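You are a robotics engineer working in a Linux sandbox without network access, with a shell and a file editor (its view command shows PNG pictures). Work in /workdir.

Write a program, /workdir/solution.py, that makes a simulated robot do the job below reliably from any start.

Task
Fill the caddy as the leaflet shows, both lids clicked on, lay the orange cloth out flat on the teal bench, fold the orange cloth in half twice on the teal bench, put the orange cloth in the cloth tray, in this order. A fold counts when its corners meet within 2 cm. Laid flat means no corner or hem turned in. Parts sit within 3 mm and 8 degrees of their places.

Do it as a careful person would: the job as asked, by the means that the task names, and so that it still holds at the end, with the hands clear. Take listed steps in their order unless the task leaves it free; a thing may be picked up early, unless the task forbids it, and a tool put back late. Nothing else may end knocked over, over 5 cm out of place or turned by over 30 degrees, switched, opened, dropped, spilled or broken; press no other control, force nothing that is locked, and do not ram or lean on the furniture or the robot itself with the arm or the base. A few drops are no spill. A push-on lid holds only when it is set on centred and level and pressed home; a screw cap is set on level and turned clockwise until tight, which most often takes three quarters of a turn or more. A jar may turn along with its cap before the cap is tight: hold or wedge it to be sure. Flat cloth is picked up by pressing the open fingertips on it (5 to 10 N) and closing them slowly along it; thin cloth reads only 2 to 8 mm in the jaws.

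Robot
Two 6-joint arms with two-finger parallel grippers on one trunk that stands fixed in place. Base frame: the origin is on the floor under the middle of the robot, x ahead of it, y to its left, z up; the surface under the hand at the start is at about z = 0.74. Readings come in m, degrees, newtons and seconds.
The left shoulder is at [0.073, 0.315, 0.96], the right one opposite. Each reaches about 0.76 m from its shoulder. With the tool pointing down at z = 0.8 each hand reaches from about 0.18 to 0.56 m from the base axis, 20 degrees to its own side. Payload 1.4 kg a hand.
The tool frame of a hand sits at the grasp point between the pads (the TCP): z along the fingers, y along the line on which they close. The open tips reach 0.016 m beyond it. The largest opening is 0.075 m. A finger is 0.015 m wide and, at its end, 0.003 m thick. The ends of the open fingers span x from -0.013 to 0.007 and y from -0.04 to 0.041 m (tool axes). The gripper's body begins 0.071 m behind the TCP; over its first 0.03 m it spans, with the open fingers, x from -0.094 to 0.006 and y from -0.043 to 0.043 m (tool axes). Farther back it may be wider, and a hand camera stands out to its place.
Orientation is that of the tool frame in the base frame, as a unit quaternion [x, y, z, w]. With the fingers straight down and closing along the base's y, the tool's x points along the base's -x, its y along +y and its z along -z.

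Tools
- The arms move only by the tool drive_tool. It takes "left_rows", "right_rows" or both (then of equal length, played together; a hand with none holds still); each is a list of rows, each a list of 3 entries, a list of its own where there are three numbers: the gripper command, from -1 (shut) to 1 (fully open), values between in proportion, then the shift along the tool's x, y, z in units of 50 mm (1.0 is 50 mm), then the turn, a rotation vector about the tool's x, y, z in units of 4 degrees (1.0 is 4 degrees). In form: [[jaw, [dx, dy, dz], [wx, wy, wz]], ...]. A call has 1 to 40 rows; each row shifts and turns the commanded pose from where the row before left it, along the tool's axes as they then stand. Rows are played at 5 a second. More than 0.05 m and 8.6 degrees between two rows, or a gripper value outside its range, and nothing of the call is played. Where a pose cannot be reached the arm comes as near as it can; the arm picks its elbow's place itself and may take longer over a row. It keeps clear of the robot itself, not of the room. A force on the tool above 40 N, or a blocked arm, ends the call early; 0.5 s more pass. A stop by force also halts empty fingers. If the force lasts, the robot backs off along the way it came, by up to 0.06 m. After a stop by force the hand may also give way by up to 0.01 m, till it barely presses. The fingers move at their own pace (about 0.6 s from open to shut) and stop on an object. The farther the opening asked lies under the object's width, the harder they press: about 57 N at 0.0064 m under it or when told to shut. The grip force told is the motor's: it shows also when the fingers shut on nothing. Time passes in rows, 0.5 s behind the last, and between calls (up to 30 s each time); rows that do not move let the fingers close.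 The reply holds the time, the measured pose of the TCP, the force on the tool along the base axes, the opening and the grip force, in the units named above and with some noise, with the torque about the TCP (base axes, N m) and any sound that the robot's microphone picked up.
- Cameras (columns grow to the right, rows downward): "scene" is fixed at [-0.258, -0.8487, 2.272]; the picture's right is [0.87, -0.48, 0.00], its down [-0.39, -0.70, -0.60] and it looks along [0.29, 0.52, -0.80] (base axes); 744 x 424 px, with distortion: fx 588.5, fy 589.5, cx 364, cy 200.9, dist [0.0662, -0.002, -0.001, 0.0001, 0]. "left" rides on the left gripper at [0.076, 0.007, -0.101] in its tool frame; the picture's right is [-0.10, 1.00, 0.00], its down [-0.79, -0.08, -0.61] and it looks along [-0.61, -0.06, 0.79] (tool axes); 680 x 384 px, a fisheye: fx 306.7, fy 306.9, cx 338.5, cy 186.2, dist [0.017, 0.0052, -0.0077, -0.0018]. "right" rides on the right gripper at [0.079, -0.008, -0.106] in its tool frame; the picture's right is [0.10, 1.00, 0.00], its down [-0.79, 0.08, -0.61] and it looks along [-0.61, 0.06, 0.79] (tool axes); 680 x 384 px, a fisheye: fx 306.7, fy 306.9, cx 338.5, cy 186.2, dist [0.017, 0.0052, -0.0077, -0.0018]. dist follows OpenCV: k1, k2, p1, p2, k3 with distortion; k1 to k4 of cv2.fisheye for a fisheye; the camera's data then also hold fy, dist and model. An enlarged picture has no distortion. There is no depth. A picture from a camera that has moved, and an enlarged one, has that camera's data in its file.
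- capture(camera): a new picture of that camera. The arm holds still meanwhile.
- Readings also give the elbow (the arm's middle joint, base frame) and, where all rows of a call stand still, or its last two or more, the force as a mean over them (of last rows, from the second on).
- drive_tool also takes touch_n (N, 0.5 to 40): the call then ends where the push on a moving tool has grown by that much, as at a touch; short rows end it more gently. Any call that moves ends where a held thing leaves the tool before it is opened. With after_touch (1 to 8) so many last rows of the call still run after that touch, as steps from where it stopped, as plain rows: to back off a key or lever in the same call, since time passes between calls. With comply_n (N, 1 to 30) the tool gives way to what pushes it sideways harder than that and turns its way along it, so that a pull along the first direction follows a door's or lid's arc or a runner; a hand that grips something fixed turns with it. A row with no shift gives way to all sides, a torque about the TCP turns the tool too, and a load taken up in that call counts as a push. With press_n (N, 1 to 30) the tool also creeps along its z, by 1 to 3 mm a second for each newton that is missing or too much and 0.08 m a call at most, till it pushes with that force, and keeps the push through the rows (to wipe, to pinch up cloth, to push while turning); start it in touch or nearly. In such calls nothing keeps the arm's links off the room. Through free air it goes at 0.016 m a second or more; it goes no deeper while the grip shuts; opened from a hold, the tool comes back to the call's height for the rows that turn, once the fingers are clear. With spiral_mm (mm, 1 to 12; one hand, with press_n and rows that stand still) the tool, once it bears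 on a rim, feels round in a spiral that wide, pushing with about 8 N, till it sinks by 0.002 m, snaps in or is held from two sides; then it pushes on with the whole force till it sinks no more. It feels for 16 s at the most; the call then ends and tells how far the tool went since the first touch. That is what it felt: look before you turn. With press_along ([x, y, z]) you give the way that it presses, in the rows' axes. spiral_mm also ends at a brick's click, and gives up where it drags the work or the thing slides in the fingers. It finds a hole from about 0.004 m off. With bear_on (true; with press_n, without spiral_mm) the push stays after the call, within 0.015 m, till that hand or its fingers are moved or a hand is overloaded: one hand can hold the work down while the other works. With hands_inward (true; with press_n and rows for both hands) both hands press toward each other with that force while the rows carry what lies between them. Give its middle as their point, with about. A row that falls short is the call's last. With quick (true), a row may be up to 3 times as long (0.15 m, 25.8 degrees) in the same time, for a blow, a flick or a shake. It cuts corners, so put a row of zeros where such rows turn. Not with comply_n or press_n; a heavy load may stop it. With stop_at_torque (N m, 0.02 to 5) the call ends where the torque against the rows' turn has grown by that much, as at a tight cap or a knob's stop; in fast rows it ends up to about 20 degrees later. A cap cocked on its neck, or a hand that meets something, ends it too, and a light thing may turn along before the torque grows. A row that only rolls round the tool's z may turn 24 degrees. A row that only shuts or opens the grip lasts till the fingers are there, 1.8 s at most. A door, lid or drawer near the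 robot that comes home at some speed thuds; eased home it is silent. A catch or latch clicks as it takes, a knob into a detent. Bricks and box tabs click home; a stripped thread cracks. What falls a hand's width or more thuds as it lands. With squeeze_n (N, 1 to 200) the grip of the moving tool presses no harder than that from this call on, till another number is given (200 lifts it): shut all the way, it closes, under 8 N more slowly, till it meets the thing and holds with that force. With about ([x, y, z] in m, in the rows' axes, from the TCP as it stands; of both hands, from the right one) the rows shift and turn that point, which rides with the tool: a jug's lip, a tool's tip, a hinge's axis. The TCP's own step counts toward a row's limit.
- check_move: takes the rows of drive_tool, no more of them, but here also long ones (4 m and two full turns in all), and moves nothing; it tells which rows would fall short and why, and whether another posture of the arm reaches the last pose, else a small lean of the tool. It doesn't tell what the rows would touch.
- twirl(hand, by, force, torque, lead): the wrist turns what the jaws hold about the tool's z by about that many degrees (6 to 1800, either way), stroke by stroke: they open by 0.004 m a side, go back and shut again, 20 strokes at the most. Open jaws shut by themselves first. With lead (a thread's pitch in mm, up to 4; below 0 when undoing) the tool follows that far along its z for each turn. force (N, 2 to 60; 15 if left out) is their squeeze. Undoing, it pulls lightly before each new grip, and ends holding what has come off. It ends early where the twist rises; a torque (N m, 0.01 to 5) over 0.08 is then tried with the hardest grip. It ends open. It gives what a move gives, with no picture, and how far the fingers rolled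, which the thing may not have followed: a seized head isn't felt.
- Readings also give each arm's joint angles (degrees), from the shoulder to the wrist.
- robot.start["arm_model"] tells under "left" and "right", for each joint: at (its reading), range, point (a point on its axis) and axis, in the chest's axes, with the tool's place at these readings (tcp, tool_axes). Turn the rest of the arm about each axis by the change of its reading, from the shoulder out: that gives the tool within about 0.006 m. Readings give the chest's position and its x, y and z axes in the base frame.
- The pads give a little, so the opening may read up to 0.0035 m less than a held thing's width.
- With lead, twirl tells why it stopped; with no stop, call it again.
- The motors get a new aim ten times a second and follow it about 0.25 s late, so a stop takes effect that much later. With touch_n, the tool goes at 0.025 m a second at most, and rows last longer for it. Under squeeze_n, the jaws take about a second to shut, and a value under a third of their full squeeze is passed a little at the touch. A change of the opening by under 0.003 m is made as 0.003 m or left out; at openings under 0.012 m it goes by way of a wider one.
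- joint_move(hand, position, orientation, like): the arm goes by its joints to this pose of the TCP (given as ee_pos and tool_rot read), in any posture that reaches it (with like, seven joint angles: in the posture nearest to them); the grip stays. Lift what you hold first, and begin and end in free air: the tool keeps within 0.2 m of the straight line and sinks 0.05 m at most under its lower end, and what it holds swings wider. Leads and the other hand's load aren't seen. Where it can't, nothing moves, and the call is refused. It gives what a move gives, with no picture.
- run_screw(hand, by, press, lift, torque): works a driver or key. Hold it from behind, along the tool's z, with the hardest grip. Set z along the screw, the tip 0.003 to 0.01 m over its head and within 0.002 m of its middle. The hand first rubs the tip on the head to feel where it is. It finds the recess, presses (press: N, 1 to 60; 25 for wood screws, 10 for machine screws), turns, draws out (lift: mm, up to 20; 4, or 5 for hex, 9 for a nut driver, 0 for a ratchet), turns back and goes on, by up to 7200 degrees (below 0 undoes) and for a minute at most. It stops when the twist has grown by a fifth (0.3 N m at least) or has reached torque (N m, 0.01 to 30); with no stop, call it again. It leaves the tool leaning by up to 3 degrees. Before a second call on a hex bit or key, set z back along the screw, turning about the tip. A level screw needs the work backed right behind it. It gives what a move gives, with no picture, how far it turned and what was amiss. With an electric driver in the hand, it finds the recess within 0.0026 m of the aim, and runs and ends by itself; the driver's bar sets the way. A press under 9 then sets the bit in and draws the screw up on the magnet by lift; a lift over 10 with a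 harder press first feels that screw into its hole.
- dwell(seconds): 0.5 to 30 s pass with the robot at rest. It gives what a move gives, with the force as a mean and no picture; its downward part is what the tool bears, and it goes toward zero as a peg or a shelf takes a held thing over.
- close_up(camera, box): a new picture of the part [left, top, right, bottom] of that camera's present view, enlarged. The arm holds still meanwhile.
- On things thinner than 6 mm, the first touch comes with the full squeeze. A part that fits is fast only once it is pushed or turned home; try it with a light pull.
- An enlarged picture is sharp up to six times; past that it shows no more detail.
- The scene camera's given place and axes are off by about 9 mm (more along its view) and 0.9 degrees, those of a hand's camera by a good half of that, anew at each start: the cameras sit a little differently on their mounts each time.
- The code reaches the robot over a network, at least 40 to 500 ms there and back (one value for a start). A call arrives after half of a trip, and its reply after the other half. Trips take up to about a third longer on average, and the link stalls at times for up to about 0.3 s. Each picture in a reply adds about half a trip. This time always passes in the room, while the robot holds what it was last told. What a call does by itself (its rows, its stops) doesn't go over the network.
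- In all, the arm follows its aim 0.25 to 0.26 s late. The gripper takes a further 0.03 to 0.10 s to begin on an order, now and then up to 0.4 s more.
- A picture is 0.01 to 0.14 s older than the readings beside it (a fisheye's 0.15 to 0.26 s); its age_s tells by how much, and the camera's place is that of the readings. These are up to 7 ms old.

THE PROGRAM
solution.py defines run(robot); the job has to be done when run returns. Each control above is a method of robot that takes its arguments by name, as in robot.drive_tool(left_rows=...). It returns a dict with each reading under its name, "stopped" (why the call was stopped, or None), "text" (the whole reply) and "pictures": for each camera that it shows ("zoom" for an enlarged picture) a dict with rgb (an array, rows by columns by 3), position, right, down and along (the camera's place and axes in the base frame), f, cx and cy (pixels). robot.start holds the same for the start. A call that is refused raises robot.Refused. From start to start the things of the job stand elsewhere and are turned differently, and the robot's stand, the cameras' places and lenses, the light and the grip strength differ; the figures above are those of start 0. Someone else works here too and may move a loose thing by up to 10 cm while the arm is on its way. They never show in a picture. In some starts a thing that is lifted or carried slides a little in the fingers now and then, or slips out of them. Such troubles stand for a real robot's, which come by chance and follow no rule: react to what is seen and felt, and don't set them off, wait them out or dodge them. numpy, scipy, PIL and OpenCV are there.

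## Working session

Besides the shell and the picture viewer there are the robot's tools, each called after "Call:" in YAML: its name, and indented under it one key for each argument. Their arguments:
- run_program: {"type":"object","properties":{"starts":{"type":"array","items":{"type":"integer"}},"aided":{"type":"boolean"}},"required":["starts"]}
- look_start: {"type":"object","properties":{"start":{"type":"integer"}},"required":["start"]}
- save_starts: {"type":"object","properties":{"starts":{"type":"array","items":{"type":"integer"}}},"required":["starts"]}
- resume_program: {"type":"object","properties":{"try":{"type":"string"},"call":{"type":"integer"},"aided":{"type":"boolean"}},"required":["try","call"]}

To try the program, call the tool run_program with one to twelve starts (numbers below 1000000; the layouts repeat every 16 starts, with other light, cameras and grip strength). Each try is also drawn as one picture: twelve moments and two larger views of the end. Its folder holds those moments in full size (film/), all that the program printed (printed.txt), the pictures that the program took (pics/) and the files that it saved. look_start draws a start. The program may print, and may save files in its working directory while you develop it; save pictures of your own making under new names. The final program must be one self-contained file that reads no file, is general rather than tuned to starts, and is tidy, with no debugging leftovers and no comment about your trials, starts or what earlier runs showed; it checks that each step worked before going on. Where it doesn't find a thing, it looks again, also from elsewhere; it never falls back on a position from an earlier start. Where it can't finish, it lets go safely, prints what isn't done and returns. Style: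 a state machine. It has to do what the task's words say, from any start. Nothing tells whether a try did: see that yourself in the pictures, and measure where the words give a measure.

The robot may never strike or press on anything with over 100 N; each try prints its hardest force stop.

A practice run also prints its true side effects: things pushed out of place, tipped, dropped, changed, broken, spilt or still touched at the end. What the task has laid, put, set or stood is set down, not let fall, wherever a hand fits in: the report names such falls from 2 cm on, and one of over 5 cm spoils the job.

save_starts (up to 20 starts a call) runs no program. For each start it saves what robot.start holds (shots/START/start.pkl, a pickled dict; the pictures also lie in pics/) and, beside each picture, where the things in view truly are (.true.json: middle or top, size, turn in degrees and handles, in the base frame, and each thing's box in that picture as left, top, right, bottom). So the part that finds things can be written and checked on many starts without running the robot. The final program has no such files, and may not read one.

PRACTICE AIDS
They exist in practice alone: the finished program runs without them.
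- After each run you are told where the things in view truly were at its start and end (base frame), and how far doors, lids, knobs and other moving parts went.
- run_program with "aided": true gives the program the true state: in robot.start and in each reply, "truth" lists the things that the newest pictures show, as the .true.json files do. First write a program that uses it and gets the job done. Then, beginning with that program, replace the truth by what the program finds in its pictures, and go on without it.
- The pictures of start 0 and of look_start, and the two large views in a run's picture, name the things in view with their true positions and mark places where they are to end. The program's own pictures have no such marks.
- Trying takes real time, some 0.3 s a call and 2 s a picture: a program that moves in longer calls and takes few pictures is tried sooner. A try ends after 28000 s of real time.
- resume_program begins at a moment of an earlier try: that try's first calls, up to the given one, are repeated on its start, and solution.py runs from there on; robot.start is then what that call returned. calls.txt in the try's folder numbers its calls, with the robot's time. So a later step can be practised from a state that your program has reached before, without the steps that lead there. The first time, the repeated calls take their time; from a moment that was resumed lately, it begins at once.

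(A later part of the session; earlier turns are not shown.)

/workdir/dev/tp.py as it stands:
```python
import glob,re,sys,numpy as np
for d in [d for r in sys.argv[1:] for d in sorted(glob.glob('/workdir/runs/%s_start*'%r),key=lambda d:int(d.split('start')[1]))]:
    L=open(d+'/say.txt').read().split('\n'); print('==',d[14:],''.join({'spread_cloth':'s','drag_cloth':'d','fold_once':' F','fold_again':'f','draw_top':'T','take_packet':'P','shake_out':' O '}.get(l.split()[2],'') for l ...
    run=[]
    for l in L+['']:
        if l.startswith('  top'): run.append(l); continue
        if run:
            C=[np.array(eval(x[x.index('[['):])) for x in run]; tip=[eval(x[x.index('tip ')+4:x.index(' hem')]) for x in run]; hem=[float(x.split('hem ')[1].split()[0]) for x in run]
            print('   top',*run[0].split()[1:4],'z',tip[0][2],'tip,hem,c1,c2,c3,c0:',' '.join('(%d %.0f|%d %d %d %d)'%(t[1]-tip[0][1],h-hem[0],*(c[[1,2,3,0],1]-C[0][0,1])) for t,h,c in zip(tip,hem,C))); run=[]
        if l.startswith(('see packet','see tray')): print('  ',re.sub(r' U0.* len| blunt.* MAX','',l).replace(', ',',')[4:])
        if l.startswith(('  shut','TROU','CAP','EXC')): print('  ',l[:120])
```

Call:
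run_program:
  starts: [144,145,147,149,150,151,153,154,155,157,158,167]
  aided: true

```text
start 144: the program ran to its end; ended at 894 s after 413 calls; force stops 0; side effects: none; picture: runs/107_start144/film.png
truly, at the start (base frame, m): blue pump dispenser middle [0.301, 0.291, 0.777], turned 115.0 degrees; white swab tube middle [0.367, 0.352, 0.779], turned 116.0 degrees; yellow cleaner dropper middle [0.385, 0.423, 0.785], turned -160.0 degrees; red dust blower middle [0.371, 0.285, 0.79], turned 88.0 degrees; steel dispenser lid middle [0.235, 0.328, 0.747], turned -95.0 degrees; green tube lid middle [0.36, 0.19, 0.747], turned -172.0 degrees; orange cloth middle [0.378, -0.047, 0.756], its own corners [[0.403, -0.012, 0.741], [0.451, -0.062, 0.741], [0.28, -0.117, 0.741], [0.263, 0.033, 0.743]], 31% lying open; teal bench top [0.49, 0.1, 0.74], turned -90.0 degrees; cloth tray top [0.385, -0.3, 0.744], turned -90.0 degrees; cleaning caddy middle [0.485, 0.36, 0.753], turned -90.0 degrees; cloth tray middle [0.385, -0.3, 0.752], turned -90.0 degrees; leaflet middle [0.657, 0.419, 0.873], turned -84.0 degrees
truly, at the end (base frame, m): blue pump dispenser middle [0.488, 0.425, 0.782], turned 95.0 degrees; white swab tube middle [0.489, 0.377, 0.784], turned -4.0 degrees; yellow cleaner dropper middle [0.489, 0.337, 0.79], turned 130.0 degrees; red dust blower middle [0.489, 0.293, 0.795], turned 43.0 degrees; steel dispenser lid middle [0.488, 0.425, 0.821], turned 165.0 degrees; green tube lid middle [0.489, 0.377, 0.825], turned 159.0 degrees; orange cloth middle [0.383, -0.304, 0.747], its own corners [[0.451, -0.227, 0.753], [0.451, -0.229, 0.756], [0.46, -0.24, 0.756], [0.454, -0.225, 0.747]], 27% lying open; teal bench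 top [0.49, 0.1, 0.74], turned -90.0 degrees; cloth tray top [0.385, -0.3, 0.744], turned -90.0 degrees; cloth tray middle [0.385, -0.3, 0.752], turned -90.0 degrees; cleaning caddy middle [0.485, 0.36, 0.753], turned -90.0 degrees; leaflet middle [0.657, 0.419, 0.873], turned -84.0 degrees
The job is done.

start 145: the program ran to its end; ended at 1375 s after 544 calls; force stops 0; side effects: none; picture: runs/107_start145/film.png
truly, at the start (base frame, m): blue pump dispenser middle [0.416, 0.452, 0.777], turned 177.0 degrees; white swab tube middle [0.296, 0.358, 0.779], turned -49.0 degrees; yellow cleaner dropper middle [0.304, 0.156, 0.785], turned 48.0 degrees; red dust blower middle [0.551, 0.014, 0.79], turned 11.0 degrees; steel dispenser lid middle [0.439, 0.17, 0.747], turned -7.0 degrees; green tube lid middle [0.417, 0.09, 0.747], turned 67.0 degrees; orange cloth middle [0.488, -0.067, 0.758], its own corners [[0.516, -0.044, 0.741], [0.54, -0.117, 0.741], [0.363, -0.075, 0.741], [0.423, 0.065, 0.742]], 31% lying open; teal bench top [0.54, 0.0, 0.74], turned -90.0 degrees; cloth tray top [0.435, -0.4, 0.744], turned -90.0 degrees; cleaning caddy middle [0.535, 0.26, 0.753], turned -90.0 degrees; leaflet middle [0.719, 0.352, 0.873], turned -90.0 degrees
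truly, at the end (base frame, m): blue pump dispenser middle [0.539, 0.325, 0.782], turned 127.0 degrees; white swab tube middle [0.539, 0.276, 0.784], turned -118.0 degrees; yellow cleaner dropper middle [0.539, 0.236, 0.79], turned 28.0 degrees; red dust blower middle [0.54, 0.191, 0.795], turned -39.0 degrees; steel dispenser lid middle [0.539, 0.325, 0.821], turned -25.0 degrees; green tube lid middle [0.539, 0.276, 0.825], turned 77.0 degrees; orange cloth middle [0.434, -0.412, 0.747], its own corners [[0.509, -0.341, 0.746], [0.506, -0.337, 0.746], [0.506, -0.344, 0.745], [0.509, -0.338, 0.745]], 27% lying open; teal bench top [0.54, 0.0, 0.74], turned -90.0 degrees; cloth tray top [0.435, -0.4, 0.744], turned -90.0 degrees; cloth tray middle [0.435, -0.4, 0.752], turned -90.0 degrees; cleaning caddy middle [0.535, 0.26, 0.753], turned -90.0 degrees
take_part: the steel lid is not where it was
take_packet: not all layers are in the fingers
The job is done.

start 147: the program ran to its end; ended at 1787 s after 737 calls; force stops 0; side effects: none; picture: runs/107_start147/film.png
truly, at the start (base frame, m): blue pump dispenser middle [0.459, 0.192, 0.777], turned -39.0 degrees; white swab tube middle [0.457, 0.419, 0.779], turned -93.0 degrees; yellow cleaner dropper middle [0.38, 0.205, 0.785], turned 100.0 degrees; red dust blower middle [0.35, 0.496, 0.79], turned -162.0 degrees; steel dispenser lid middle [0.316, 0.15, 0.747], turned -175.0 degrees; green tube lid middle [0.361, 0.384, 0.747], turned -82.0 degrees; orange cloth middle [0.509, 0.019, 0.757], its own corners [[0.547, 0.072, 0.741], [0.597, 0.004, 0.74], [0.432, -0.038, 0.741], [0.386, 0.119, 0.743]], 33% lying open; teal bench top [0.54, 0.1, 0.74], turned -90.0 degrees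; cloth tray top [0.435, -0.3, 0.744], turned -90.0 degrees; cloth tray middle [0.435, -0.3, 0.752], turned -90.0 degrees; cleaning caddy middle [0.535, 0.36, 0.753], turned -90.0 degrees
truly, at the end (base frame, m): blue pump dispenser middle [0.539, 0.425, 0.782], turned -34.0 degrees; white swab tube middle [0.54, 0.377, 0.784], turned -162.0 degrees; yellow cleaner dropper middle [0.539, 0.336, 0.79], turned 65.0 degrees; red dust blower middle [0.539, 0.292, 0.795], turned 113.0 degrees; steel dispenser lid middle [0.539, 0.425, 0.821], turned -165.0 degrees; green tube lid middle [0.54, 0.377, 0.825], turned -142.0 degrees; orange cloth middle [0.43, -0.296, 0.748], its own corners [[0.505, -0.221, 0.752], [0.495, -0.213, 0.753], [0.503, -0.24, 0.765], [0.492, -0.238, 0.75]], 27% lying open; teal bench top [0.54, 0.1, 0.74], turned -90.0 degrees; cloth tray top [0.435, -0.3, 0.744], turned -90.0 degrees; cloth tray middle [0.435, -0.3, 0.752], turned -90.0 degrees; cleaning caddy middle [0.535, 0.36, 0.753], turned -90.0 degrees
spread_cloth: the cloth is not in the fingers
take_packet: not all layers are in the fingers
The job is done.

start 149: the program ran to its end; ended at 1464 s after 692 calls; force stops 0; side effects: none; picture: runs/107_start149/film.png
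truly, at the start (base frame, m): blue pump dispenser middle [0.544, 0.119, 0.777], turned 45.0 degrees; white swab tube middle [0.347, 0.195, 0.779], turned -102.0 degrees; yellow cleaner dropper middle [0.405, 0.437, 0.785], turned 56.0 degrees; red dust blower middle [0.414, 0.531, 0.79], turned 111.0 degrees; steel dispenser lid middle [0.29, 0.25, 0.747], turned 168.0 degrees; green tube lid middle [0.53, 0.195, 0.747], turned -175.0 degrees; orange cloth middle [0.479, -0.048, 0.754], its own corners [[0.51, -0.014, 0.741], [0.559, -0.058, 0.74], [0.375, -0.083, 0.741], [0.394, 0.066, 0.741]], 35% lying open; teal bench top [0.54, 0.1, 0.74], turned -90.0 degrees; cloth tray top [0.435, -0.3, 0.744], turned -90.0 degrees; cleaning caddy middle [0.535, 0.36, 0.753], turned -90.0 degrees; cloth tray middle [0.435, -0.3, 0.752], turned -90.0 degrees
truly, at the end (base frame, m): blue pump dispenser middle [0.539, 0.424, 0.782], turned 41.0 degrees; white swab tube middle [0.539, 0.376, 0.784], turned -133.0 degrees; yellow cleaner dropper middle [0.538, 0.336, 0.79], turned -15.0 degrees; red dust blower middle [0.54, 0.292, 0.795], turned 27.0 degrees; steel dispenser lid middle [0.539, 0.424, 0.821], turned -172.0 degrees; green tube lid middle [0.539, 0.376, 0.825], turned 140.0 degrees; orange cloth middle [0.434, -0.311, 0.747], its own corners [[0.504, -0.233, 0.751], [0.495, -0.236, 0.76], [0.51, -0.236, 0.745], [0.507, -0.235, 0.745]], 26% lying open; teal bench top [0.54, 0.1, 0.74], turned -90.0 degrees; cloth tray top [0.435, -0.3, 0.744], turned -90.0 degrees; cloth tray middle [0.435, -0.3, 0.752], turned -90.0 degrees; cleaning caddy middle [0.535, 0.36, 0.753], turned -90.0 degrees
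take_part: the green lid is not where it was
take_packet: not all layers are in the fingers
take_packet: not all layers are in the fingers
take_packet: not all layers are in the fingers
The job is done.

start 150: the program ran to its end; ended at 1350 s after 591 calls; force stops 0; side effects: none; picture: runs/107_start150/film.png
truly, at the start (base frame, m): blue pump dispenser middle [0.424, 0.428, 0.777], turned 177.0 degrees; white swab tube middle [0.333, 0.192, 0.779], turned -137.0 degrees; yellow cleaner dropper middle [0.475, 0.171, 0.785], turned -46.0 degrees; red dust blower middle [0.349, 0.48, 0.79], turned -21.0 degrees; steel dispenser lid middle [0.372, 0.347, 0.747], turned 35.0 degrees; green tube lid middle [0.326, 0.286, 0.747], turned -139.0 degrees; orange cloth middle [0.458, -0.004, 0.755], its own corners [[0.511, 0.023, 0.741], [0.515, -0.06, 0.741], [0.336, -0.013, 0.741], [0.41, 0.144, 0.742]], 33% lying open; teal bench top [0.54, 0.1, 0.74], turned -90.0 degrees; cloth tray top [0.435, -0.3, 0.744], turned -90.0 degrees; cleaning caddy middle [0.535, 0.36, 0.753], turned -90.0 degrees; cloth tray middle [0.435, -0.3, 0.752], turned -90.0 degrees
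truly, at the end (base frame, m): blue pump dispenser middle [0.539, 0.425, 0.782], turned 132.0 degrees; white swab tube middle [0.54, 0.376, 0.784], turned -172.0 degrees; yellow cleaner dropper middle [0.54, 0.337, 0.79], turned -91.0 degrees; red dust blower middle [0.539, 0.291, 0.795], turned -106.0 degrees; steel dispenser lid middle [0.539, 0.425, 0.821], turned 0.0 degrees; green tube lid middle [0.54, 0.376, 0.825], turned 176.0 degrees; orange cloth middle [0.432, -0.304, 0.747], its own corners [[0.496, -0.22, 0.745], [0.49, -0.222, 0.746], [0.494, -0.218, 0.748], [0.492, -0.241, 0.75]], 26% lying open; teal bench top [0.54, 0.1, 0.74], turned -90.0 degrees; cloth tray top [0.435, -0.3, 0.744], turned -90.0 degrees; cloth tray middle [0.435, -0.3, 0.752], turned -90.0 degrees; cleaning caddy middle [0.535, 0.36, 0.753], turned -90.0 degrees
The job is done.

start 151: the program ran to its end; ended at 1417 s after 645 calls; force stops 0; side effects: none; picture: runs/107_start151/film.png
truly, at the start (base frame, m): blue pump dispenser middle [0.286, 0.225, 0.777], turned -29.0 degrees; white swab tube middle [0.463, 0.388, 0.779], turned 82.0 degrees; yellow cleaner dropper middle [0.316, 0.483, 0.785], turned -133.0 degrees; red dust blower middle [0.408, 0.314, 0.79], turned -13.0 degrees; steel dispenser lid middle [0.52, 0.656, 0.747], turned 60.0 degrees; green tube lid middle [0.48, 0.232, 0.747], turned 158.0 degrees; orange cloth middle [0.464, 0.045, 0.755], its own corners [[0.491, 0.09, 0.741], [0.543, 0.033, 0.741], [0.398, -0.021, 0.741], [0.34, 0.099, 0.741]], 34% lying open; teal bench top [0.54, 0.2, 0.74], turned -90.0 degrees; cloth tray top [0.435, -0.2, 0.744], turned -90.0 degrees; cloth tray middle [0.435, -0.2, 0.752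], turned -90.0 degrees; cleaning caddy middle [0.535, 0.46, 0.753], turned -90.0 degrees
truly, at the end (base frame, m): blue pump dispenser middle [0.539, 0.525, 0.782], turned 11.0 degrees; white swab tube middle [0.539, 0.476, 0.784], turned 82.0 degrees; yellow cleaner dropper middle [0.54, 0.437, 0.79], turned 126.0 degrees; red dust blower middle [0.539, 0.393, 0.795], turned -77.0 degrees; steel dispenser lid middle [0.539, 0.525, 0.821], turned 2.0 degrees; green tube lid middle [0.539, 0.476, 0.825], turned 123.0 degrees; orange cloth middle [0.418, -0.211, 0.748], its own corners [[0.471, -0.12, 0.747], [0.463, -0.111, 0.745], [0.46, -0.111, 0.755], [0.467, -0.135, 0.751]], 26% lying open; teal bench top [0.54, 0.2, 0.74], turned -90.0 degrees; cloth tray top [0.435, -0.2, 0.744], turned -90.0 degrees; cloth tray middle [0.435, -0.2, 0.752], turned -90.0 degrees; cleaning caddy middle [0.535, 0.46, 0.753], turned -90.0 degrees
take_packet: not all layers are in the fingers
take_packet: not all layers are in the fingers
take_packet: not all layers are in the fingers
The job is done.

start 153: the program ran to its end; ended at 961 s after 453 calls; force stops 0; side effects: none; picture: runs/107_start153/film.png
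truly, at the start (base frame, m): blue pump dispenser middle [0.419, 0.514, 0.777], turned 38.0 degrees; white swab tube middle [0.364, 0.417, 0.779], turned 110.0 degrees; yellow cleaner dropper middle [0.381, 0.652, 0.785], turned 176.0 degrees; red dust blower middle [0.457, 0.261, 0.79], turned 120.0 degrees; steel dispenser lid middle [0.513, 0.63, 0.747], turned -21.0 degrees; green tube lid middle [0.442, 0.333, 0.747], turned -107.0 degrees; orange cloth middle [0.478, 0.11, 0.759], its own corners [[0.499, 0.149, 0.741], [0.555, 0.091, 0.74], [0.4, 0.015, 0.741], [0.365, 0.199, 0.742]], 30% lying open; teal bench top [0.54, 0.2, 0.74], turned -90.0 degrees; cloth tray top [0.435, -0.2, 0.744], turned -90.0 degrees; cloth tray middle [0.435, -0.2, 0.752], turned -90.0 degrees; cleaning caddy middle [0.535, 0.46, 0.753], turned -90.0 degrees
truly, at the end (base frame, m): blue pump dispenser middle [0.54, 0.524, 0.782], turned -11.0 degrees; white swab tube middle [0.54, 0.475, 0.784], turned 34.0 degrees; yellow cleaner dropper middle [0.54, 0.437, 0.79], turned 76.0 degrees; red dust blower middle [0.54, 0.393, 0.795], turned 75.0 degrees; steel dispenser lid middle [0.54, 0.524, 0.821], turned -76.0 degrees; green tube lid middle [0.54, 0.475, 0.825], turned -81.0 degrees; orange cloth middle [0.419, -0.202, 0.747], its own corners [[0.474, -0.111, 0.747], [0.469, -0.108, 0.753], [0.486, -0.124, 0.746], [0.473, -0.114, 0.745]], 26% lying open; teal bench top [0.54, 0.2, 0.74], turned -90.0 degrees; cloth tray top [0.435, -0.2, 0.744], turned -90.0 degrees; cloth tray middle [0.435, -0.2, 0.752], turned -90.0 degrees; cleaning caddy middle [0.535, 0.46, 0.753], turned -90.0 degrees
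The job is done.

start 154: the program ran to its end; ended at 1439 s after 666 calls; force stops 0; side effects: none; picture: runs/107_start154/film.png
truly, at the start (base frame, m): blue pump dispenser middle [0.429, 0.368, 0.777], turned 2.0 degrees; white swab tube middle [0.282, 0.086, 0.779], turned -37.0 degrees; yellow cleaner dropper middle [0.544, 0.446, 0.785], turned -54.0 degrees; red dust blower middle [0.478, 0.061, 0.79], turned -172.0 degrees; steel dispenser lid middle [0.312, 0.393, 0.747], turned 20.0 degrees; green tube lid middle [0.397, 0.09, 0.747], turned -76.0 degrees; orange cloth middle [0.515, -0.117, 0.756], its own corners [[0.534, -0.076, 0.741], [0.592, -0.135, 0.74], [0.421, -0.195, 0.741], [0.396, -0.031, 0.742]], 30% lying open; teal bench top [0.54, 0.0, 0.74], turned -90.0 degrees; cloth tray top [0.435, -0.4, 0.744], turned -90.0 degrees; cleaning caddy middle [0.535, 0.26, 0.753], turned -90.0 degrees; cloth tray middle [0.435, -0.4, 0.752], turned -90.0 degrees
truly, at the end (base frame, m): blue pump dispenser middle [0.539, 0.325, 0.782], turned -33.0 degrees; white swab tube middle [0.54, 0.276, 0.784], turned -47.0 degrees; yellow cleaner dropper middle [0.539, 0.236, 0.79], turned -117.0 degrees; red dust blower middle [0.54, 0.192, 0.795], turned 153.0 degrees; steel dispenser lid middle [0.539, 0.325, 0.821], turned -25.0 degrees; green tube lid middle [0.54, 0.276, 0.825], turned -96.0 degrees; orange cloth middle [0.555, -0.127, 0.751], its own corners [[0.655, -0.21, 0.741], [0.417, -0.136, 0.741], [0.633, 0.013, 0.741], [0.609, -0.22, 0.744]], 40% lying open; teal bench top [0.54, 0.0, 0.74], turned -90.0 degrees; cloth tray top [0.435, -0.4, 0.744], turned -90.0 degrees; cloth tray middle [0.435, -0.4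, 0.752], turned -90.0 degrees; cleaning caddy middle [0.535, 0.26, 0.753], turned -90.0 degrees; leaflet middle [0.727, 0.286, 0.873], turned -89.0 degrees
spread_cloth: a move was stopped: stopped in row 5 (left hand): the held thing left the tool; the commanded pose is now the measured one
take_packet: not all layers are in the fingers
take_packet: not all layers are in the fingers
The cloth's corners do not meet.
shake_out: the cloth is not in the fingers

start 155: the program ran to its end; ended at 377 s after 182 calls; force stops 0; side effects: none; picture: runs/107_start155/film.png
truly, at the start (base frame, m): blue pump dispenser middle [0.545, 0.06, 0.777], turned -75.0 degrees; white swab tube middle [0.31, 0.456, 0.779], turned 114.0 degrees; yellow cleaner dropper middle [0.439, 0.453, 0.785], turned -34.0 degrees; red dust blower middle [0.353, 0.261, 0.79], turned 157.0 degrees; steel dispenser lid middle [0.6, 0.155, 0.747], turned -128.0 degrees; green tube lid middle [0.42, 0.24, 0.747], turned -173.0 degrees; orange cloth middle [0.456, -0.045, 0.758], its own corners [[0.481, -0.027, 0.743], [0.493, -0.098, 0.741], [0.345, -0.031, 0.741], [0.421, 0.104, 0.742]], 32% lying open; teal bench top [0.54, 0.05, 0.74], turned -90.0 degrees; cloth tray top [0.435, -0.35, 0.744], turned -90.0 degrees; cloth tray middle [0.435, -0.35, 0.752], turned -90.0 degrees; cleaning caddy middle [0.535, 0.31, 0.753], turned -90.0 degrees
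truly, at the end (base frame, m): blue pump dispenser middle [0.54, 0.369, 0.786], turned -119.0 degrees; white swab tube middle [0.31, 0.456, 0.779], turned 114.0 degrees; yellow cleaner dropper middle [0.439, 0.453, 0.785], turned -34.0 degrees; red dust blower middle [0.353, 0.261, 0.79], turned 157.0 degrees; steel dispenser lid middle [0.6, 0.155, 0.747], turned -128.0 degrees; green tube lid middle [0.42, 0.24, 0.747], turned -173.0 degrees; orange cloth middle [0.456, -0.045, 0.758], its own corners [[0.481, -0.027, 0.743], [0.493, -0.098, 0.741], [0.345, -0.031, 0.741], [0.421, 0.104, 0.742]], 32% lying open; teal bench top [0.54, 0.05, 0.74], turned -90.0 degrees; cloth tray top [0.435, -0.35, 0.744], turned -90.0 degrees; cloth tray middle [0.435, -0.35, 0.752], turned -90.0 degrees; cleaning caddy middle [0.536, 0.317, 0.753], turned -89.0 degrees
insert_part: a move was stopped: stopped in row 18 (left hand): the held thing left the tool; the commanded pose is now the measured one
find_part: the dispenser was not found
find_part: the dispenser was not found
find_part: the dispenser was not found
find_part: the dispenser was not found
Giving up: find_part has been tried too often.
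Not done: fill the caddy; lay the cloth out flat; fold the cloth twice; put the cloth in the tray.

start 157: the program ran to its end; ended at 872 s after 407 calls; force stops 0; side effects: none; picture: runs/107_start157/film.png
truly, at the start (base frame, m): blue pump dispenser middle [0.263, 0.338, 0.777], turned -93.0 degrees; white swab tube middle [0.331, 0.197, 0.779], turned 113.0 degrees; yellow cleaner dropper middle [0.427, 0.521, 0.785], turned 60.0 degrees; red dust blower middle [0.327, 0.395, 0.79], turned 13.0 degrees; steel dispenser lid middle [0.269, 0.251, 0.747], turned 61.0 degrees; green tube lid middle [0.214, 0.118, 0.747], turned -151.0 degrees; orange cloth middle [0.417, 0.025, 0.759], its own corners [[0.458, 0.048, 0.741], [0.475, -0.031, 0.741], [0.311, 0.048, 0.741], [0.368, 0.17, 0.742]], 31% lying open; teal bench top [0.44, 0.1, 0.74], turned -90.0 degrees; cloth tray top [0.335, -0.3, 0.744], turned -90.0 degrees; cleaning caddy middle [0.435, 0.36, 0.753], turned -90.0 degrees; cloth tray middle [0.335, -0.3, 0.752], turned -90.0 degrees; leaflet middle [0.605, 0.484, 0.873], turned -91.0 degrees
truly, at the end (base frame, m): blue pump dispenser middle [0.438, 0.425, 0.782], turned -176.0 degrees; white swab tube middle [0.439, 0.377, 0.784], turned 83.0 degrees; yellow cleaner dropper middle [0.438, 0.337, 0.79], turned -16.0 degrees; red dust blower middle [0.438, 0.293, 0.795], turned -57.0 degrees; steel dispenser lid middle [0.438, 0.425, 0.821], turned 91.0 degrees; green tube lid middle [0.439, 0.377, 0.825], turned 77.0 degrees; orange cloth middle [0.337, -0.303, 0.747], its own corners [[0.414, -0.23, 0.745], [0.409, -0.235, 0.747], [0.414, -0.233, 0.747], [0.415, -0.231, 0.745]], 26% lying open; teal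 bench top [0.44, 0.1, 0.74], turned -90.0 degrees; cloth tray top [0.335, -0.3, 0.744], turned -90.0 degrees; cloth tray middle [0.335, -0.3, 0.752], turned -90.0 degrees; cleaning caddy middle [0.435, 0.36, 0.753], turned -90.0 degrees; leaflet middle [0.605, 0.484, 0.873], turned -91.0 degrees
The job is done.

start 158: the program ran to its end; ended at 1228 s after 527 calls; force stops 0; side effects: none; picture: runs/107_start158/film.png
truly, at the start (base frame, m): blue pump dispenser middle [0.307, 0.104, 0.777], turned -91.0 degrees; white swab tube middle [0.379, 0.205, 0.779], turned 90.0 degrees; yellow cleaner dropper middle [0.391, 0.309, 0.785], turned -110.0 degrees; red dust blower middle [0.54, 0.205, 0.79], turned -93.0 degrees; steel dispenser lid middle [0.349, 0.377, 0.747], turned 105.0 degrees; green tube lid middle [0.326, 0.322, 0.747], turned 30.0 degrees; orange cloth middle [0.497, -0.021, 0.757], its own corners [[0.519, 0.03, 0.741], [0.576, -0.033, 0.74], [0.404, -0.067, 0.741], [0.369, 0.066, 0.743]], 32% lying open; teal bench top [0.54, 0.1, 0.74], turned -90.0 degrees; cloth tray top [0.435, -0.3, 0.744], turned -90.0 degrees; cleaning caddy middle [0.535, 0.36, 0.753], turned -90.0 degrees; cloth tray middle [0.435, -0.3, 0.752], turned -90.0 degrees
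truly, at the end (base frame, m): blue pump dispenser middle [0.539, 0.425, 0.782], turned -77.0 degrees; white swab tube middle [0.54, 0.376, 0.784], turned 50.0 degrees; yellow cleaner dropper middle [0.54, 0.337, 0.79], turned -161.0 degrees; red dust blower middle [0.539, 0.293, 0.795], turned -129.0 degrees; steel dispenser lid middle [0.539, 0.425, 0.821], turned 55.0 degrees; green tube lid middle [0.54, 0.376, 0.825], turned 9.0 degrees; orange cloth middle [0.437, -0.304, 0.747], its own corners [[0.506, -0.221, 0.748], [0.501, -0.223, 0.755], [0.499, -0.222, 0.758], [0.503, -0.229, 0.752]], 26% lying open; teal bench top [0.54, 0.1, 0.74], turned -90.0 degrees; cloth tray top [0.435, -0.3, 0.744], turned -90.0 degrees; cloth tray middle [0.435, -0.3, 0.752], turned -90.0 degrees; cleaning caddy middle [0.535, 0.36, 0.753], turned -90.0 degrees
The job is done.

start 167: the program ran to its end; ended at 1424 s after 661 calls; force stops 0; side effects: none; picture: runs/107_start167/film.png
truly, at the start (base frame, m): blue pump dispenser middle [0.286, 0.225, 0.777], turned -29.0 degrees; white swab tube middle [0.463, 0.388, 0.779], turned 82.0 degrees; yellow cleaner dropper middle [0.316, 0.483, 0.785], turned -133.0 degrees; red dust blower middle [0.408, 0.314, 0.79], turned -13.0 degrees; steel dispenser lid middle [0.52, 0.656, 0.747], turned 60.0 degrees; green tube lid middle [0.48, 0.232, 0.747], turned 158.0 degrees; orange cloth middle [0.464, 0.045, 0.755], its own corners [[0.491, 0.09, 0.741], [0.543, 0.033, 0.741], [0.398, -0.021, 0.741], [0.34, 0.099, 0.741]], 34% lying open; teal bench top [0.54, 0.2, 0.74], turned -90.0 degrees; cloth tray top [0.435, -0.2, 0.744], turned -90.0 degrees; cloth tray middle [0.435, -0.2, 0.752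], turned -90.0 degrees; cleaning caddy middle [0.535, 0.46, 0.753], turned -90.0 degrees
truly, at the end (base frame, m): blue pump dispenser middle [0.54, 0.524, 0.782], turned -29.0 degrees; white swab tube middle [0.54, 0.476, 0.784], turned 117.0 degrees; yellow cleaner dropper middle [0.539, 0.437, 0.79], turned 127.0 degrees; red dust blower middle [0.54, 0.393, 0.795], turned -68.0 degrees; steel dispenser lid middle [0.54, 0.524, 0.821], turned -5.0 degrees; green tube lid middle [0.54, 0.476, 0.825], turned 131.0 degrees; orange cloth middle [0.282, 0.103, 0.762], its own corners [[0.334, 0.171, 0.741], [0.341, 0.164, 0.741], [0.318, 0.114, 0.751], [0.299, 0.154, 0.749]], 16% lying open; teal bench top [0.54, 0.2, 0.74], turned -90.0 degrees; cloth tray top [0.435, -0.2, 0.744], turned -90.0 degrees; cloth tray middle [0.435, -0.2, 0.752], turned -90.0 degrees; cleaning caddy middle [0.535, 0.46, 0.753], turned -90.0 degrees
take_part: the dispenser is not where it was
fold_once: the cloth has bunched at the fingers
fold_once: the cloth has bunched at the fingers
fold_once: the cloth has bunched at the fingers
fold_once: the cloth has bunched at the fingers
fold_again: a move was stopped: out of reach
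```

```bash
cd /workdir/dev; python3 tp.py 107 | cut -c1-170; python3 fs.py 107
```

```text
== 107_start144 sssdd FfTP
   packet 365 A0.26 [151,159,153,155] 13 xy 5 [[1,-2,1],[-1,3,13],[1,0,8],[-1,-1,4]]
   top 377 l -37/1 z 3 tip,hem,c1,c2,c3,c0: (0 0|5 2 1 0) (2 0|6 3 1 0) (5 4|9 3 1 0) (10 10|15 3 1 0)
   packet 391 A0.26 [155,159,159,154] 15 xy 12 [[2,-4,1],[-2,8,10],[2,-1,7],[0,-3,3]]
     shut w11.8 -1/-1/12
   tray 412 A0.26 [153,155,152,160] 18 xy 16 [[0,5,7],[6,-10,16],[-3,1,16],[-3,3,13]]
== 107_start145 ssssddd FfTPTP
   TROUBLE take_part 75 Trouble('the steel lid is not where it was') take 
   packet 454 A0.25 [152,153,153,156] 5 xy 4 [[-2,-2,1],[0,2,3],[2,-1,4],[0,2,2]]
   top 465 l -36/5 z 2 tip,hem,c1,c2,c3,c0: (0 0|5 2 4 0) (2 2|8 5 4 0) (6 6|12 9 4 0)
   packet 477 A0.25 [151,154,154,156] 12 xy 12 [[-1,-6,1],[-2,6,2],[1,3,2],[1,-2,2]]
     shut w2.5 -2/2/15
   TROUBLE take_packet 488 Trouble('not all layers are in the fingers') take_packet 
   packet 498 A0.24 [144,150,146,156] 19 xy 19 [[1,-11,1],[-3,8,1],[0,5,1],[1,0,1]]
   top 511 l -35/3 z 2 tip,hem,c1,c2,c3,c0: (0 0|20 17 11 0) (2 2|22 18 13 0) (6 6|27 20 15 0)
   packet 523 A0.25 [146,154,154,153] 27 xy 27 [[2,-15,1],[-5,12,1],[0,5,2],[1,-1,1]]
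     shut w6.0 2/-0/13
   tray 543 A0.26 [155,152,158,156] 7 xy 6 [[-2,-4,5],[-2,3,6],[2,-1,6],[2,2,5]]
== 107_start147 sssssssssdddddsddd FfTPTP
   TROUBLE spread_cloth 378 Trouble('the cloth is not in the fingers') shut 
   packet 640 A0.25 [150,158,146,161] 27 xy 21 [[-2,-15,8],[-7,5,26],[3,6,10],[6,4,10]]
   top 653 l -37/2 z 3 tip,hem,c1,c2,c3,c0: (0 0|18 24 21 0) (4 4|24 28 21 0) (8 8|29 32 21 0)
   packet 665 A0.26 [150,156,157,165] 36 xy 33 [[-1,-21,5],[-9,12,17],[1,10,2],[8,0,7]]
     shut w2.7 -0/-1/13
   TROUBLE take_packet 678 Trouble('not all layers are in the fingers') take_packet 
   packet 688 A0.22 [122,152,144,161] 31 xy 31 [[-3,-18,6],[-1,2,21],[-2,13,6],[6,3,8]]
   top 700 l -37/1 z 3 tip,hem,c1,c2,c3,c0: (0 0|19 33 22 0) (1 0|19 33 22 0) (5 2|22 34 22 1) (8 4|25 36 23 1)
   packet 714 A0.24 [128,148,148,167] 35 xy 35 [[-2,-21,5],[-3,9,18],[-3,14,1],[9,-1,5]]
     shut w10.6 -2/-2/11
   tray 736 A0.26 [146,156,164,158] 30 xy 28 [[-7,-10,10],[4,-12,25],[-4,15,13],[6,7,12]]
== 107_start149 ssddddsddsdd FfTPTPTPTP
   TROUBLE take_part 132 Trouble('the green lid is not where it was') take 
   packet 497 A0.26 [155,155,157,153] 19 xy 15 [[2,2,1],[-3,-10,16],[1,6,7],[-1,3,1]]
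   top 510 l -36/1 z 3 tip,hem,c1,c2,c3,c0: (0 0|-11 3 1 0) (1 0|-11 3 1 0) (5 0|-8 3 1 0) (10 1|-3 4 1 0) (12 4|0 6 1 0) (17 10|6 12 1 0)
   packet 528 A0.26 [153,155,154,156] 18 xy 14 [[4,-6,1],[-7,3,13],[0,7,2],[1,-5,1]]
     shut w4.7 0/-1/14
   TROUBLE take_packet 541 Trouble('not all layers are in the fingers') take_packet 
   packet 551 A0.25 [149,149,145,161] 18 xy 14 [[5,-6,1],[-7,1,13],[0,9,1],[2,-4,1]]
   top 563 l -36/1 z 3 tip,hem,c1,c2,c3,c0: (0 0|6 14 2 0) (4 0|9 15 2 0) (6 2|11 17 2 0) (11 8|18 22 6 0)
   packet 577 A0.25 [148,150,156,160] 27 xy 25 [[7,-12,1],[-10,8,11],[-1,10,1],[4,-6,1]]
     shut w5.0 1/3/13
   TROUBLE take_packet 590 Trouble('not all layers are in the fingers') take_packet 
   packet 600 A0.24 [136,149,144,162] 28 xy 26 [[7,-12,2],[-11,8,12],[-1,10,1],[4,-6,1]]
   top 613 l -36/1 z 3 tip,hem,c1,c2,c3,c0: (0 0|22 24 8 0) (4 2|27 24 8 0) (8 7|32 24 8 0)
   packet 625 A0.24 [132,150,157,161] 37 xy 36 [[9,-15,2],[-14,13,10],[-1,9,1],[5,-7,1]]
     shut w4.0 2/11/14
   TROUBLE take_packet 637 Trouble('not all layers are in the fingers') take_packet 
   packet 647 A0.22 [137,156,120,159] 36 xy 36 [[9,-15,2],[-14,13,9],[-1,9,1],[5,-7,1]]
   top 659 l -36/1 z 3 tip,hem,c1,c2,c3,c0: (0 0|28 25 8 0) (2 1|30 26 8 0) (6 7|35 26 8 0)
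   packet 671 A0.23 [135,159,132,156] 44 xy 44 [[10,-17,2],[-17,18,8],[0,8,1],[6,-9,1]]
     shut w4.0 16/15/13
   tray 691 A0.26 [157,152,147,161] 21 xy 15 [[6,-1,5],[-9,-1,20],[0,2,11],[3,0,5]]
== 107_start150 ssddddsdssdddd FfTP
   packet 540 A0.26 [156,154,154,163] 21 xy 21 [[2,6,1],[-4,-15,6],[4,6,3],[-3,4,2]]
   top 551 l -37/0 z 1 tip,hem,c1,c2,c3,c0: (0 0|-18 1 -2 0) (1 0|-18 1 -2 0) (1 1|-18 1 -2 0) (5 1|-16 1 -1 0) (8 1|-13 1 -1 1) (12 5|-9 5 -1 1)
   packet 569 A0.26 [154,154,152,161] 18 xy 17 [[4,1,1],[-7,-7,6],[5,7,2],[-2,0,2]]
     shut w8.5 1/-0/14
   tray 590 A0.26 [156,151,152,164] 23 xy 23 [[3,5,5],[-1,-16,10],[1,7,8],[-3,3,6]]
== 107_start151 sssddssdd FfTPTPTPTP
   packet 449 A0.26 [146,160,159,166] 26 xy 26 [[-5,7,2],[9,-16,5],[-1,5,8],[-4,5,3]]
   top 458 l -36/-0 z 3 tip,hem,c1,c2,c3,c0: (0 0|-17 -1 -2 0) (2 1|-17 0 -2 0) (3 1|-17 0 -2 0) (3 2|-17 0 -2 0) (7 5|-15 4 -2 0)
   packet 474 A0.27 [145,157,166,168] 19 xy 19 [[-4,2,1],[9,-10,8],[-1,7,5],[-3,0,1]]
     shut w3.5 -8/20/13
   TROUBLE take_packet 487 Trouble('not all layers are in the fingers') take_packet 
   packet 497 A0.25 [137,156,150,172] 20 xy 19 [[-4,4,1],[9,-12,7],[0,6,7],[-3,3,1]]
   top 505 l -36/-0 z 4 tip,hem,c1,c2,c3,c0: (0 0|-14 2 -1 0) (3 2|-12 5 -1 0) (5 3|-11 5 -1 0) (5 3|-12 5 -1 0) (6 4|-12 5 -1 0) (9 6|-10 8 -1 0)
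   packet 523 A0.26 [142,156,154,169] 16 xy 15 [[-3,-1,1],[8,-6,8],[-1,8,5],[-2,-2,1]]
     shut w2.7 -5/28/12
   TROUBLE take_packet 536 Trouble('not all layers are in the fingers') take_packet 
   packet 546 A0.24 [119,166,146,165] 18 xy 18 [[-2,1,1],[5,-9,10],[-2,8,8],[-1,0,1]]
   top 557 l -37/0 z 3 tip,hem,c1,c2,c3,c0: (0 0|-8 8 1 0) (1 -0|-8 8 1 0) (3 1|-8 8 1 0) (6 3|-5 9 2 0) (7 3|-3 9 2 0) (13 5|2 12 2 0)
   packet 575 A0.24 [123,163,149,162] 14 xy 12 [[1,-5,1],[3,-1,10],[-3,8,7],[0,-3,1]]
     shut w2.7 -2/37/14
   TROUBLE take_packet 586 Trouble('not all layers are in the fingers') take_packet 
   packet 596 A0.24 [129,149,148,164] 32 xy 32 [[7,-16,1],[2,2,8],[-7,13,6],[-3,2,1]]
   top 607 l -36/1 z 2 tip,hem,c1,c2,c3,c0: (0 0|19 28 17 0) (2 0|20 29 18 0) (5 1|24 29 18 0) (10 2|28 30 18 0) (13 6|32 33 22 0)
   packet 623 A0.25 [135,146,156,167] 37 xy 37 [[9,-22,1],[-1,8,6],[-7,12,5],[-2,1,1]]
     shut w7.4 10/40/12
   tray 644 A0.25 [141,154,162,151] 25 xy 24 [[6,-1,7],[2,-16,11],[-5,8,15],[-2,8,5]]
== 107_start153 sssdddd FfTP
   packet 405 A0.25 [150,155,150,156] 24 xy 19 [[-11,-10,0],[4,2,14],[2,6,14],[4,3,3]]
   top 415 l -37/-1 z 3 tip,hem,c1,c2,c3,c0: (0 0|15 17 14 0) (1 1|16 17 13 0) (2 1|16 17 13 0) (2 2|16 17 13 0) (7 6|20 21 14 0)
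   packet 431 A0.26 [149,155,154,157] 25 xy 24 [[-10,-14,0],[2,7,6],[1,8,6],[6,-1,1]]
     shut w8.5 -1/18/11
   tray 452 A0.26 [148,152,159,165] 24 xy 23 [[-2,0,5],[11,-10,6],[-6,6,13],[-1,3,7]]
== 107_start154 sssssddd FfTPTPT O ssss
   TROUBLE spread_cloth 237 Trouble('a move was stopped: stopped in row 5 (left hand): the held thing left the tool; the co
   packet 435 A0.26 [153,161,150,153] 12 xy 12 [[3,-2,1],[0,8,5],[-1,-1,9],[-3,-4,2]]
   top 446 l -37/6 z 3 tip,hem,c1,c2,c3,c0: (0 0|19 11 -1 0) (3 2|22 13 -1 0) (7 6|25 16 -1 0)
   packet 458 A0.26 [150,160,161,152] 27 xy 27 [[7,-10,1],[-4,15,4],[-2,8,5],[0,-12,2]]
     shut w3.0 -3/0/13
   TROUBLE take_packet 471 Trouble('not all layers are in the fingers') take_packet 
   packet 481 A0.25 [144,155,148,156] 26 xy 26 [[6,-11,1],[-4,14,3],[-2,8,5],[-1,-11,2]]
   top 495 l -35/2 z 3 tip,hem,c1,c2,c3,c0: (0 0|25 20 0 0) (4 4|29 22 0 0) (8 8|32 22 0 -1)
   packet 507 A0.25 [143,152,151,158] 32 xy 32 [[7,-13,1],[-6,17,2],[-2,9,5],[0,-12,2]]
     shut w5.6 -1/0/13
   TROUBLE take_packet 519 Trouble('not all layers are in the fingers') take_packet 
   packet 529 A0.22 [115,151,135,162] 33 xy 33 [[5,-15,1],[-4,17,4],[-1,9,5],[0,-12,1]]
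   top 542 l -37/1 z 3 tip,hem,c1,c2,c3,c0: (0 0|35 28 5 0) (5 5|40 32 5 0)
   packet 552 A0.22 [117,146,139,159] 41 xy 41 [[7,-19,1],[-6,20,3],[-3,13,4],[2,-14,1]]
   TROUBLE shake_out 564 Trouble('the cloth is not in the fingers') shut 
   CAP
== 107_start155 
   TROUBLE insert_part 68 Trouble('a move was stopped: stopped in row 18 (left hand): the held thing left the tool; the com
   TROUBLE find_part 96 Trouble('the dispenser was not found') g 
   TROUBLE find_part 123 Trouble('the dispenser was not found') g 
   TROUBLE find_part 151 Trouble('the dispenser was not found') g 
   TROUBLE find_part 178 Trouble('the dispenser was not found') g 
== 107_start157 ssdd FfTP
   packet 360 A0.25 [153,158,150,152] 11 xy 11 [[2,-5,1],[0,6,2],[-1,-2,2],[0,0,1]]
   top 370 l -37/1 z 3 tip,hem,c1,c2,c3,c0: (0 0|11 3 5 0) (0 1|11 3 5 0) (2 2|11 4 5 0) (6 4|13 4 5 0) (8 8|16 7 5 0)
   packet 386 A0.26 [153,161,154,150] 16 xy 16 [[3,-7,1],[-2,9,1],[-3,0,2],[2,-2,1]]
     shut w12.2 -0/-1/12
   tray 406 A0.25 [154,155,151,153] 7 xy 7 [[2,1,5],[1,-1,7],[-4,-3,7],[1,2,5]]
== 107_start158 ssssddddsd FfTP
   packet 477 A0.25 [151,154,147,154] 9 xy 6 [[3,-2,2],[-2,2,9],[-1,0,7],[-2,0,6]]
   top 488 l -37/1 z 4 tip,hem,c1,c2,c3,c0: (0 0|4 2 1 0) (1 0|4 2 1 0) (3 1|5 2 2 0) (6 3|8 4 2 0) (8 5|10 6 2 0)
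   packet 504 A0.25 [149,154,153,155] 16 xy 14 [[5,-5,2],[-4,7,9],[-2,2,7],[1,-3,6]]
     shut w8.4 1/0/14
   tray 526 A0.25 [153,153,155,151] 12 xy 8 [[4,3,8],[1,-5,12],[-3,2,18],[-1,1,15]]
== 107_start167 ssd Fdd Fdd Fdd Fdd Ffssss
   TROUBLE take_part 43 Trouble('the dispenser is not where it was') take 
   TROUBLE fold_once 308 Trouble('the cloth has bunched at the fingers') _c 
   TROUBLE fold_once 361 Trouble('the cloth has bunched at the fingers') _c 
   TROUBLE fold_once 414 Trouble('the cloth has bunched at the fingers') _c 
   TROUBLE fold_once 468 Trouble('the cloth has bunched at the fingers') _c 
   TROUBLE fold_again 553 Trouble('a move was stopped: out of reach') rise 
   CAP
107:144 lean 61/17/-35  | 3-0  -2,  1,  3 | 1-2 first   1,  7,  3 last  -2,  4,  7 end  -2,  3,  5 | 2-3   2,  1,  4
107:145 lean 62/-1/-35  | 3-0   2,  4,  1 | 1-2 first   0, -1,  0 last  -2,  2,  0 end  -2,  3, -1 | 2-3   2, -3,  2
107:147 lean 61/17/-35  | 3-0   8, 19,  2 | 1-2 first  -7,  8, 13 last -10, -3, 19 end -10, -1, 16 | 2-3  -3,  2,  0
107:149 lean 61/17/-36  | 3-0  -3,  1,  0 | 1-2 first -13,-14, 13 last  -5,-14, 12 end  -4,-16,  9 | 2-3   2,  3,  6
107:150 lean 61/13/-35  | 3-0  -5, -2,  1 | 1-2 first -17,-19,  2 last  -8,-20,  3 end  -8,-21,  3 | 2-3   7,  2,  1
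107:151 lean 68/31/-35  | 3-0   1, -2,  1 | 1-2 first  -3,-29, -2 last   8,-21, -2 end  10,-21, -3 | 2-3   3,  0,  5
107:153 lean 68/31/-35  | 3-0  15, 13,  3 | 1-2 first   0, -1,  1 last   2, -4, -2 end   2, -4,  0 | 2-3  -2,  3, 11
107:154 lean 62/-1/-34  | 3-0  -6, -2,  1 | 1-2 first   6,  9, -5 last   2,  9, -4 end   1,  9, -4 | 2-3   2,  3,  7
107:157 lean 60/17/-35  | 3-0  -2,  5,  0 | 1-2 first   6,  7,  0 last   2,  7,  0 end   1,  8,  0 | 2-3  -1, -2,  1
107:158 lean 62/15/-35  | 3-0  -5,  2,  4 | 1-2 first   0, -4, -1 last   0,  1,  1 end  -1,  2,  2 | 2-3   1,  0,  1
```

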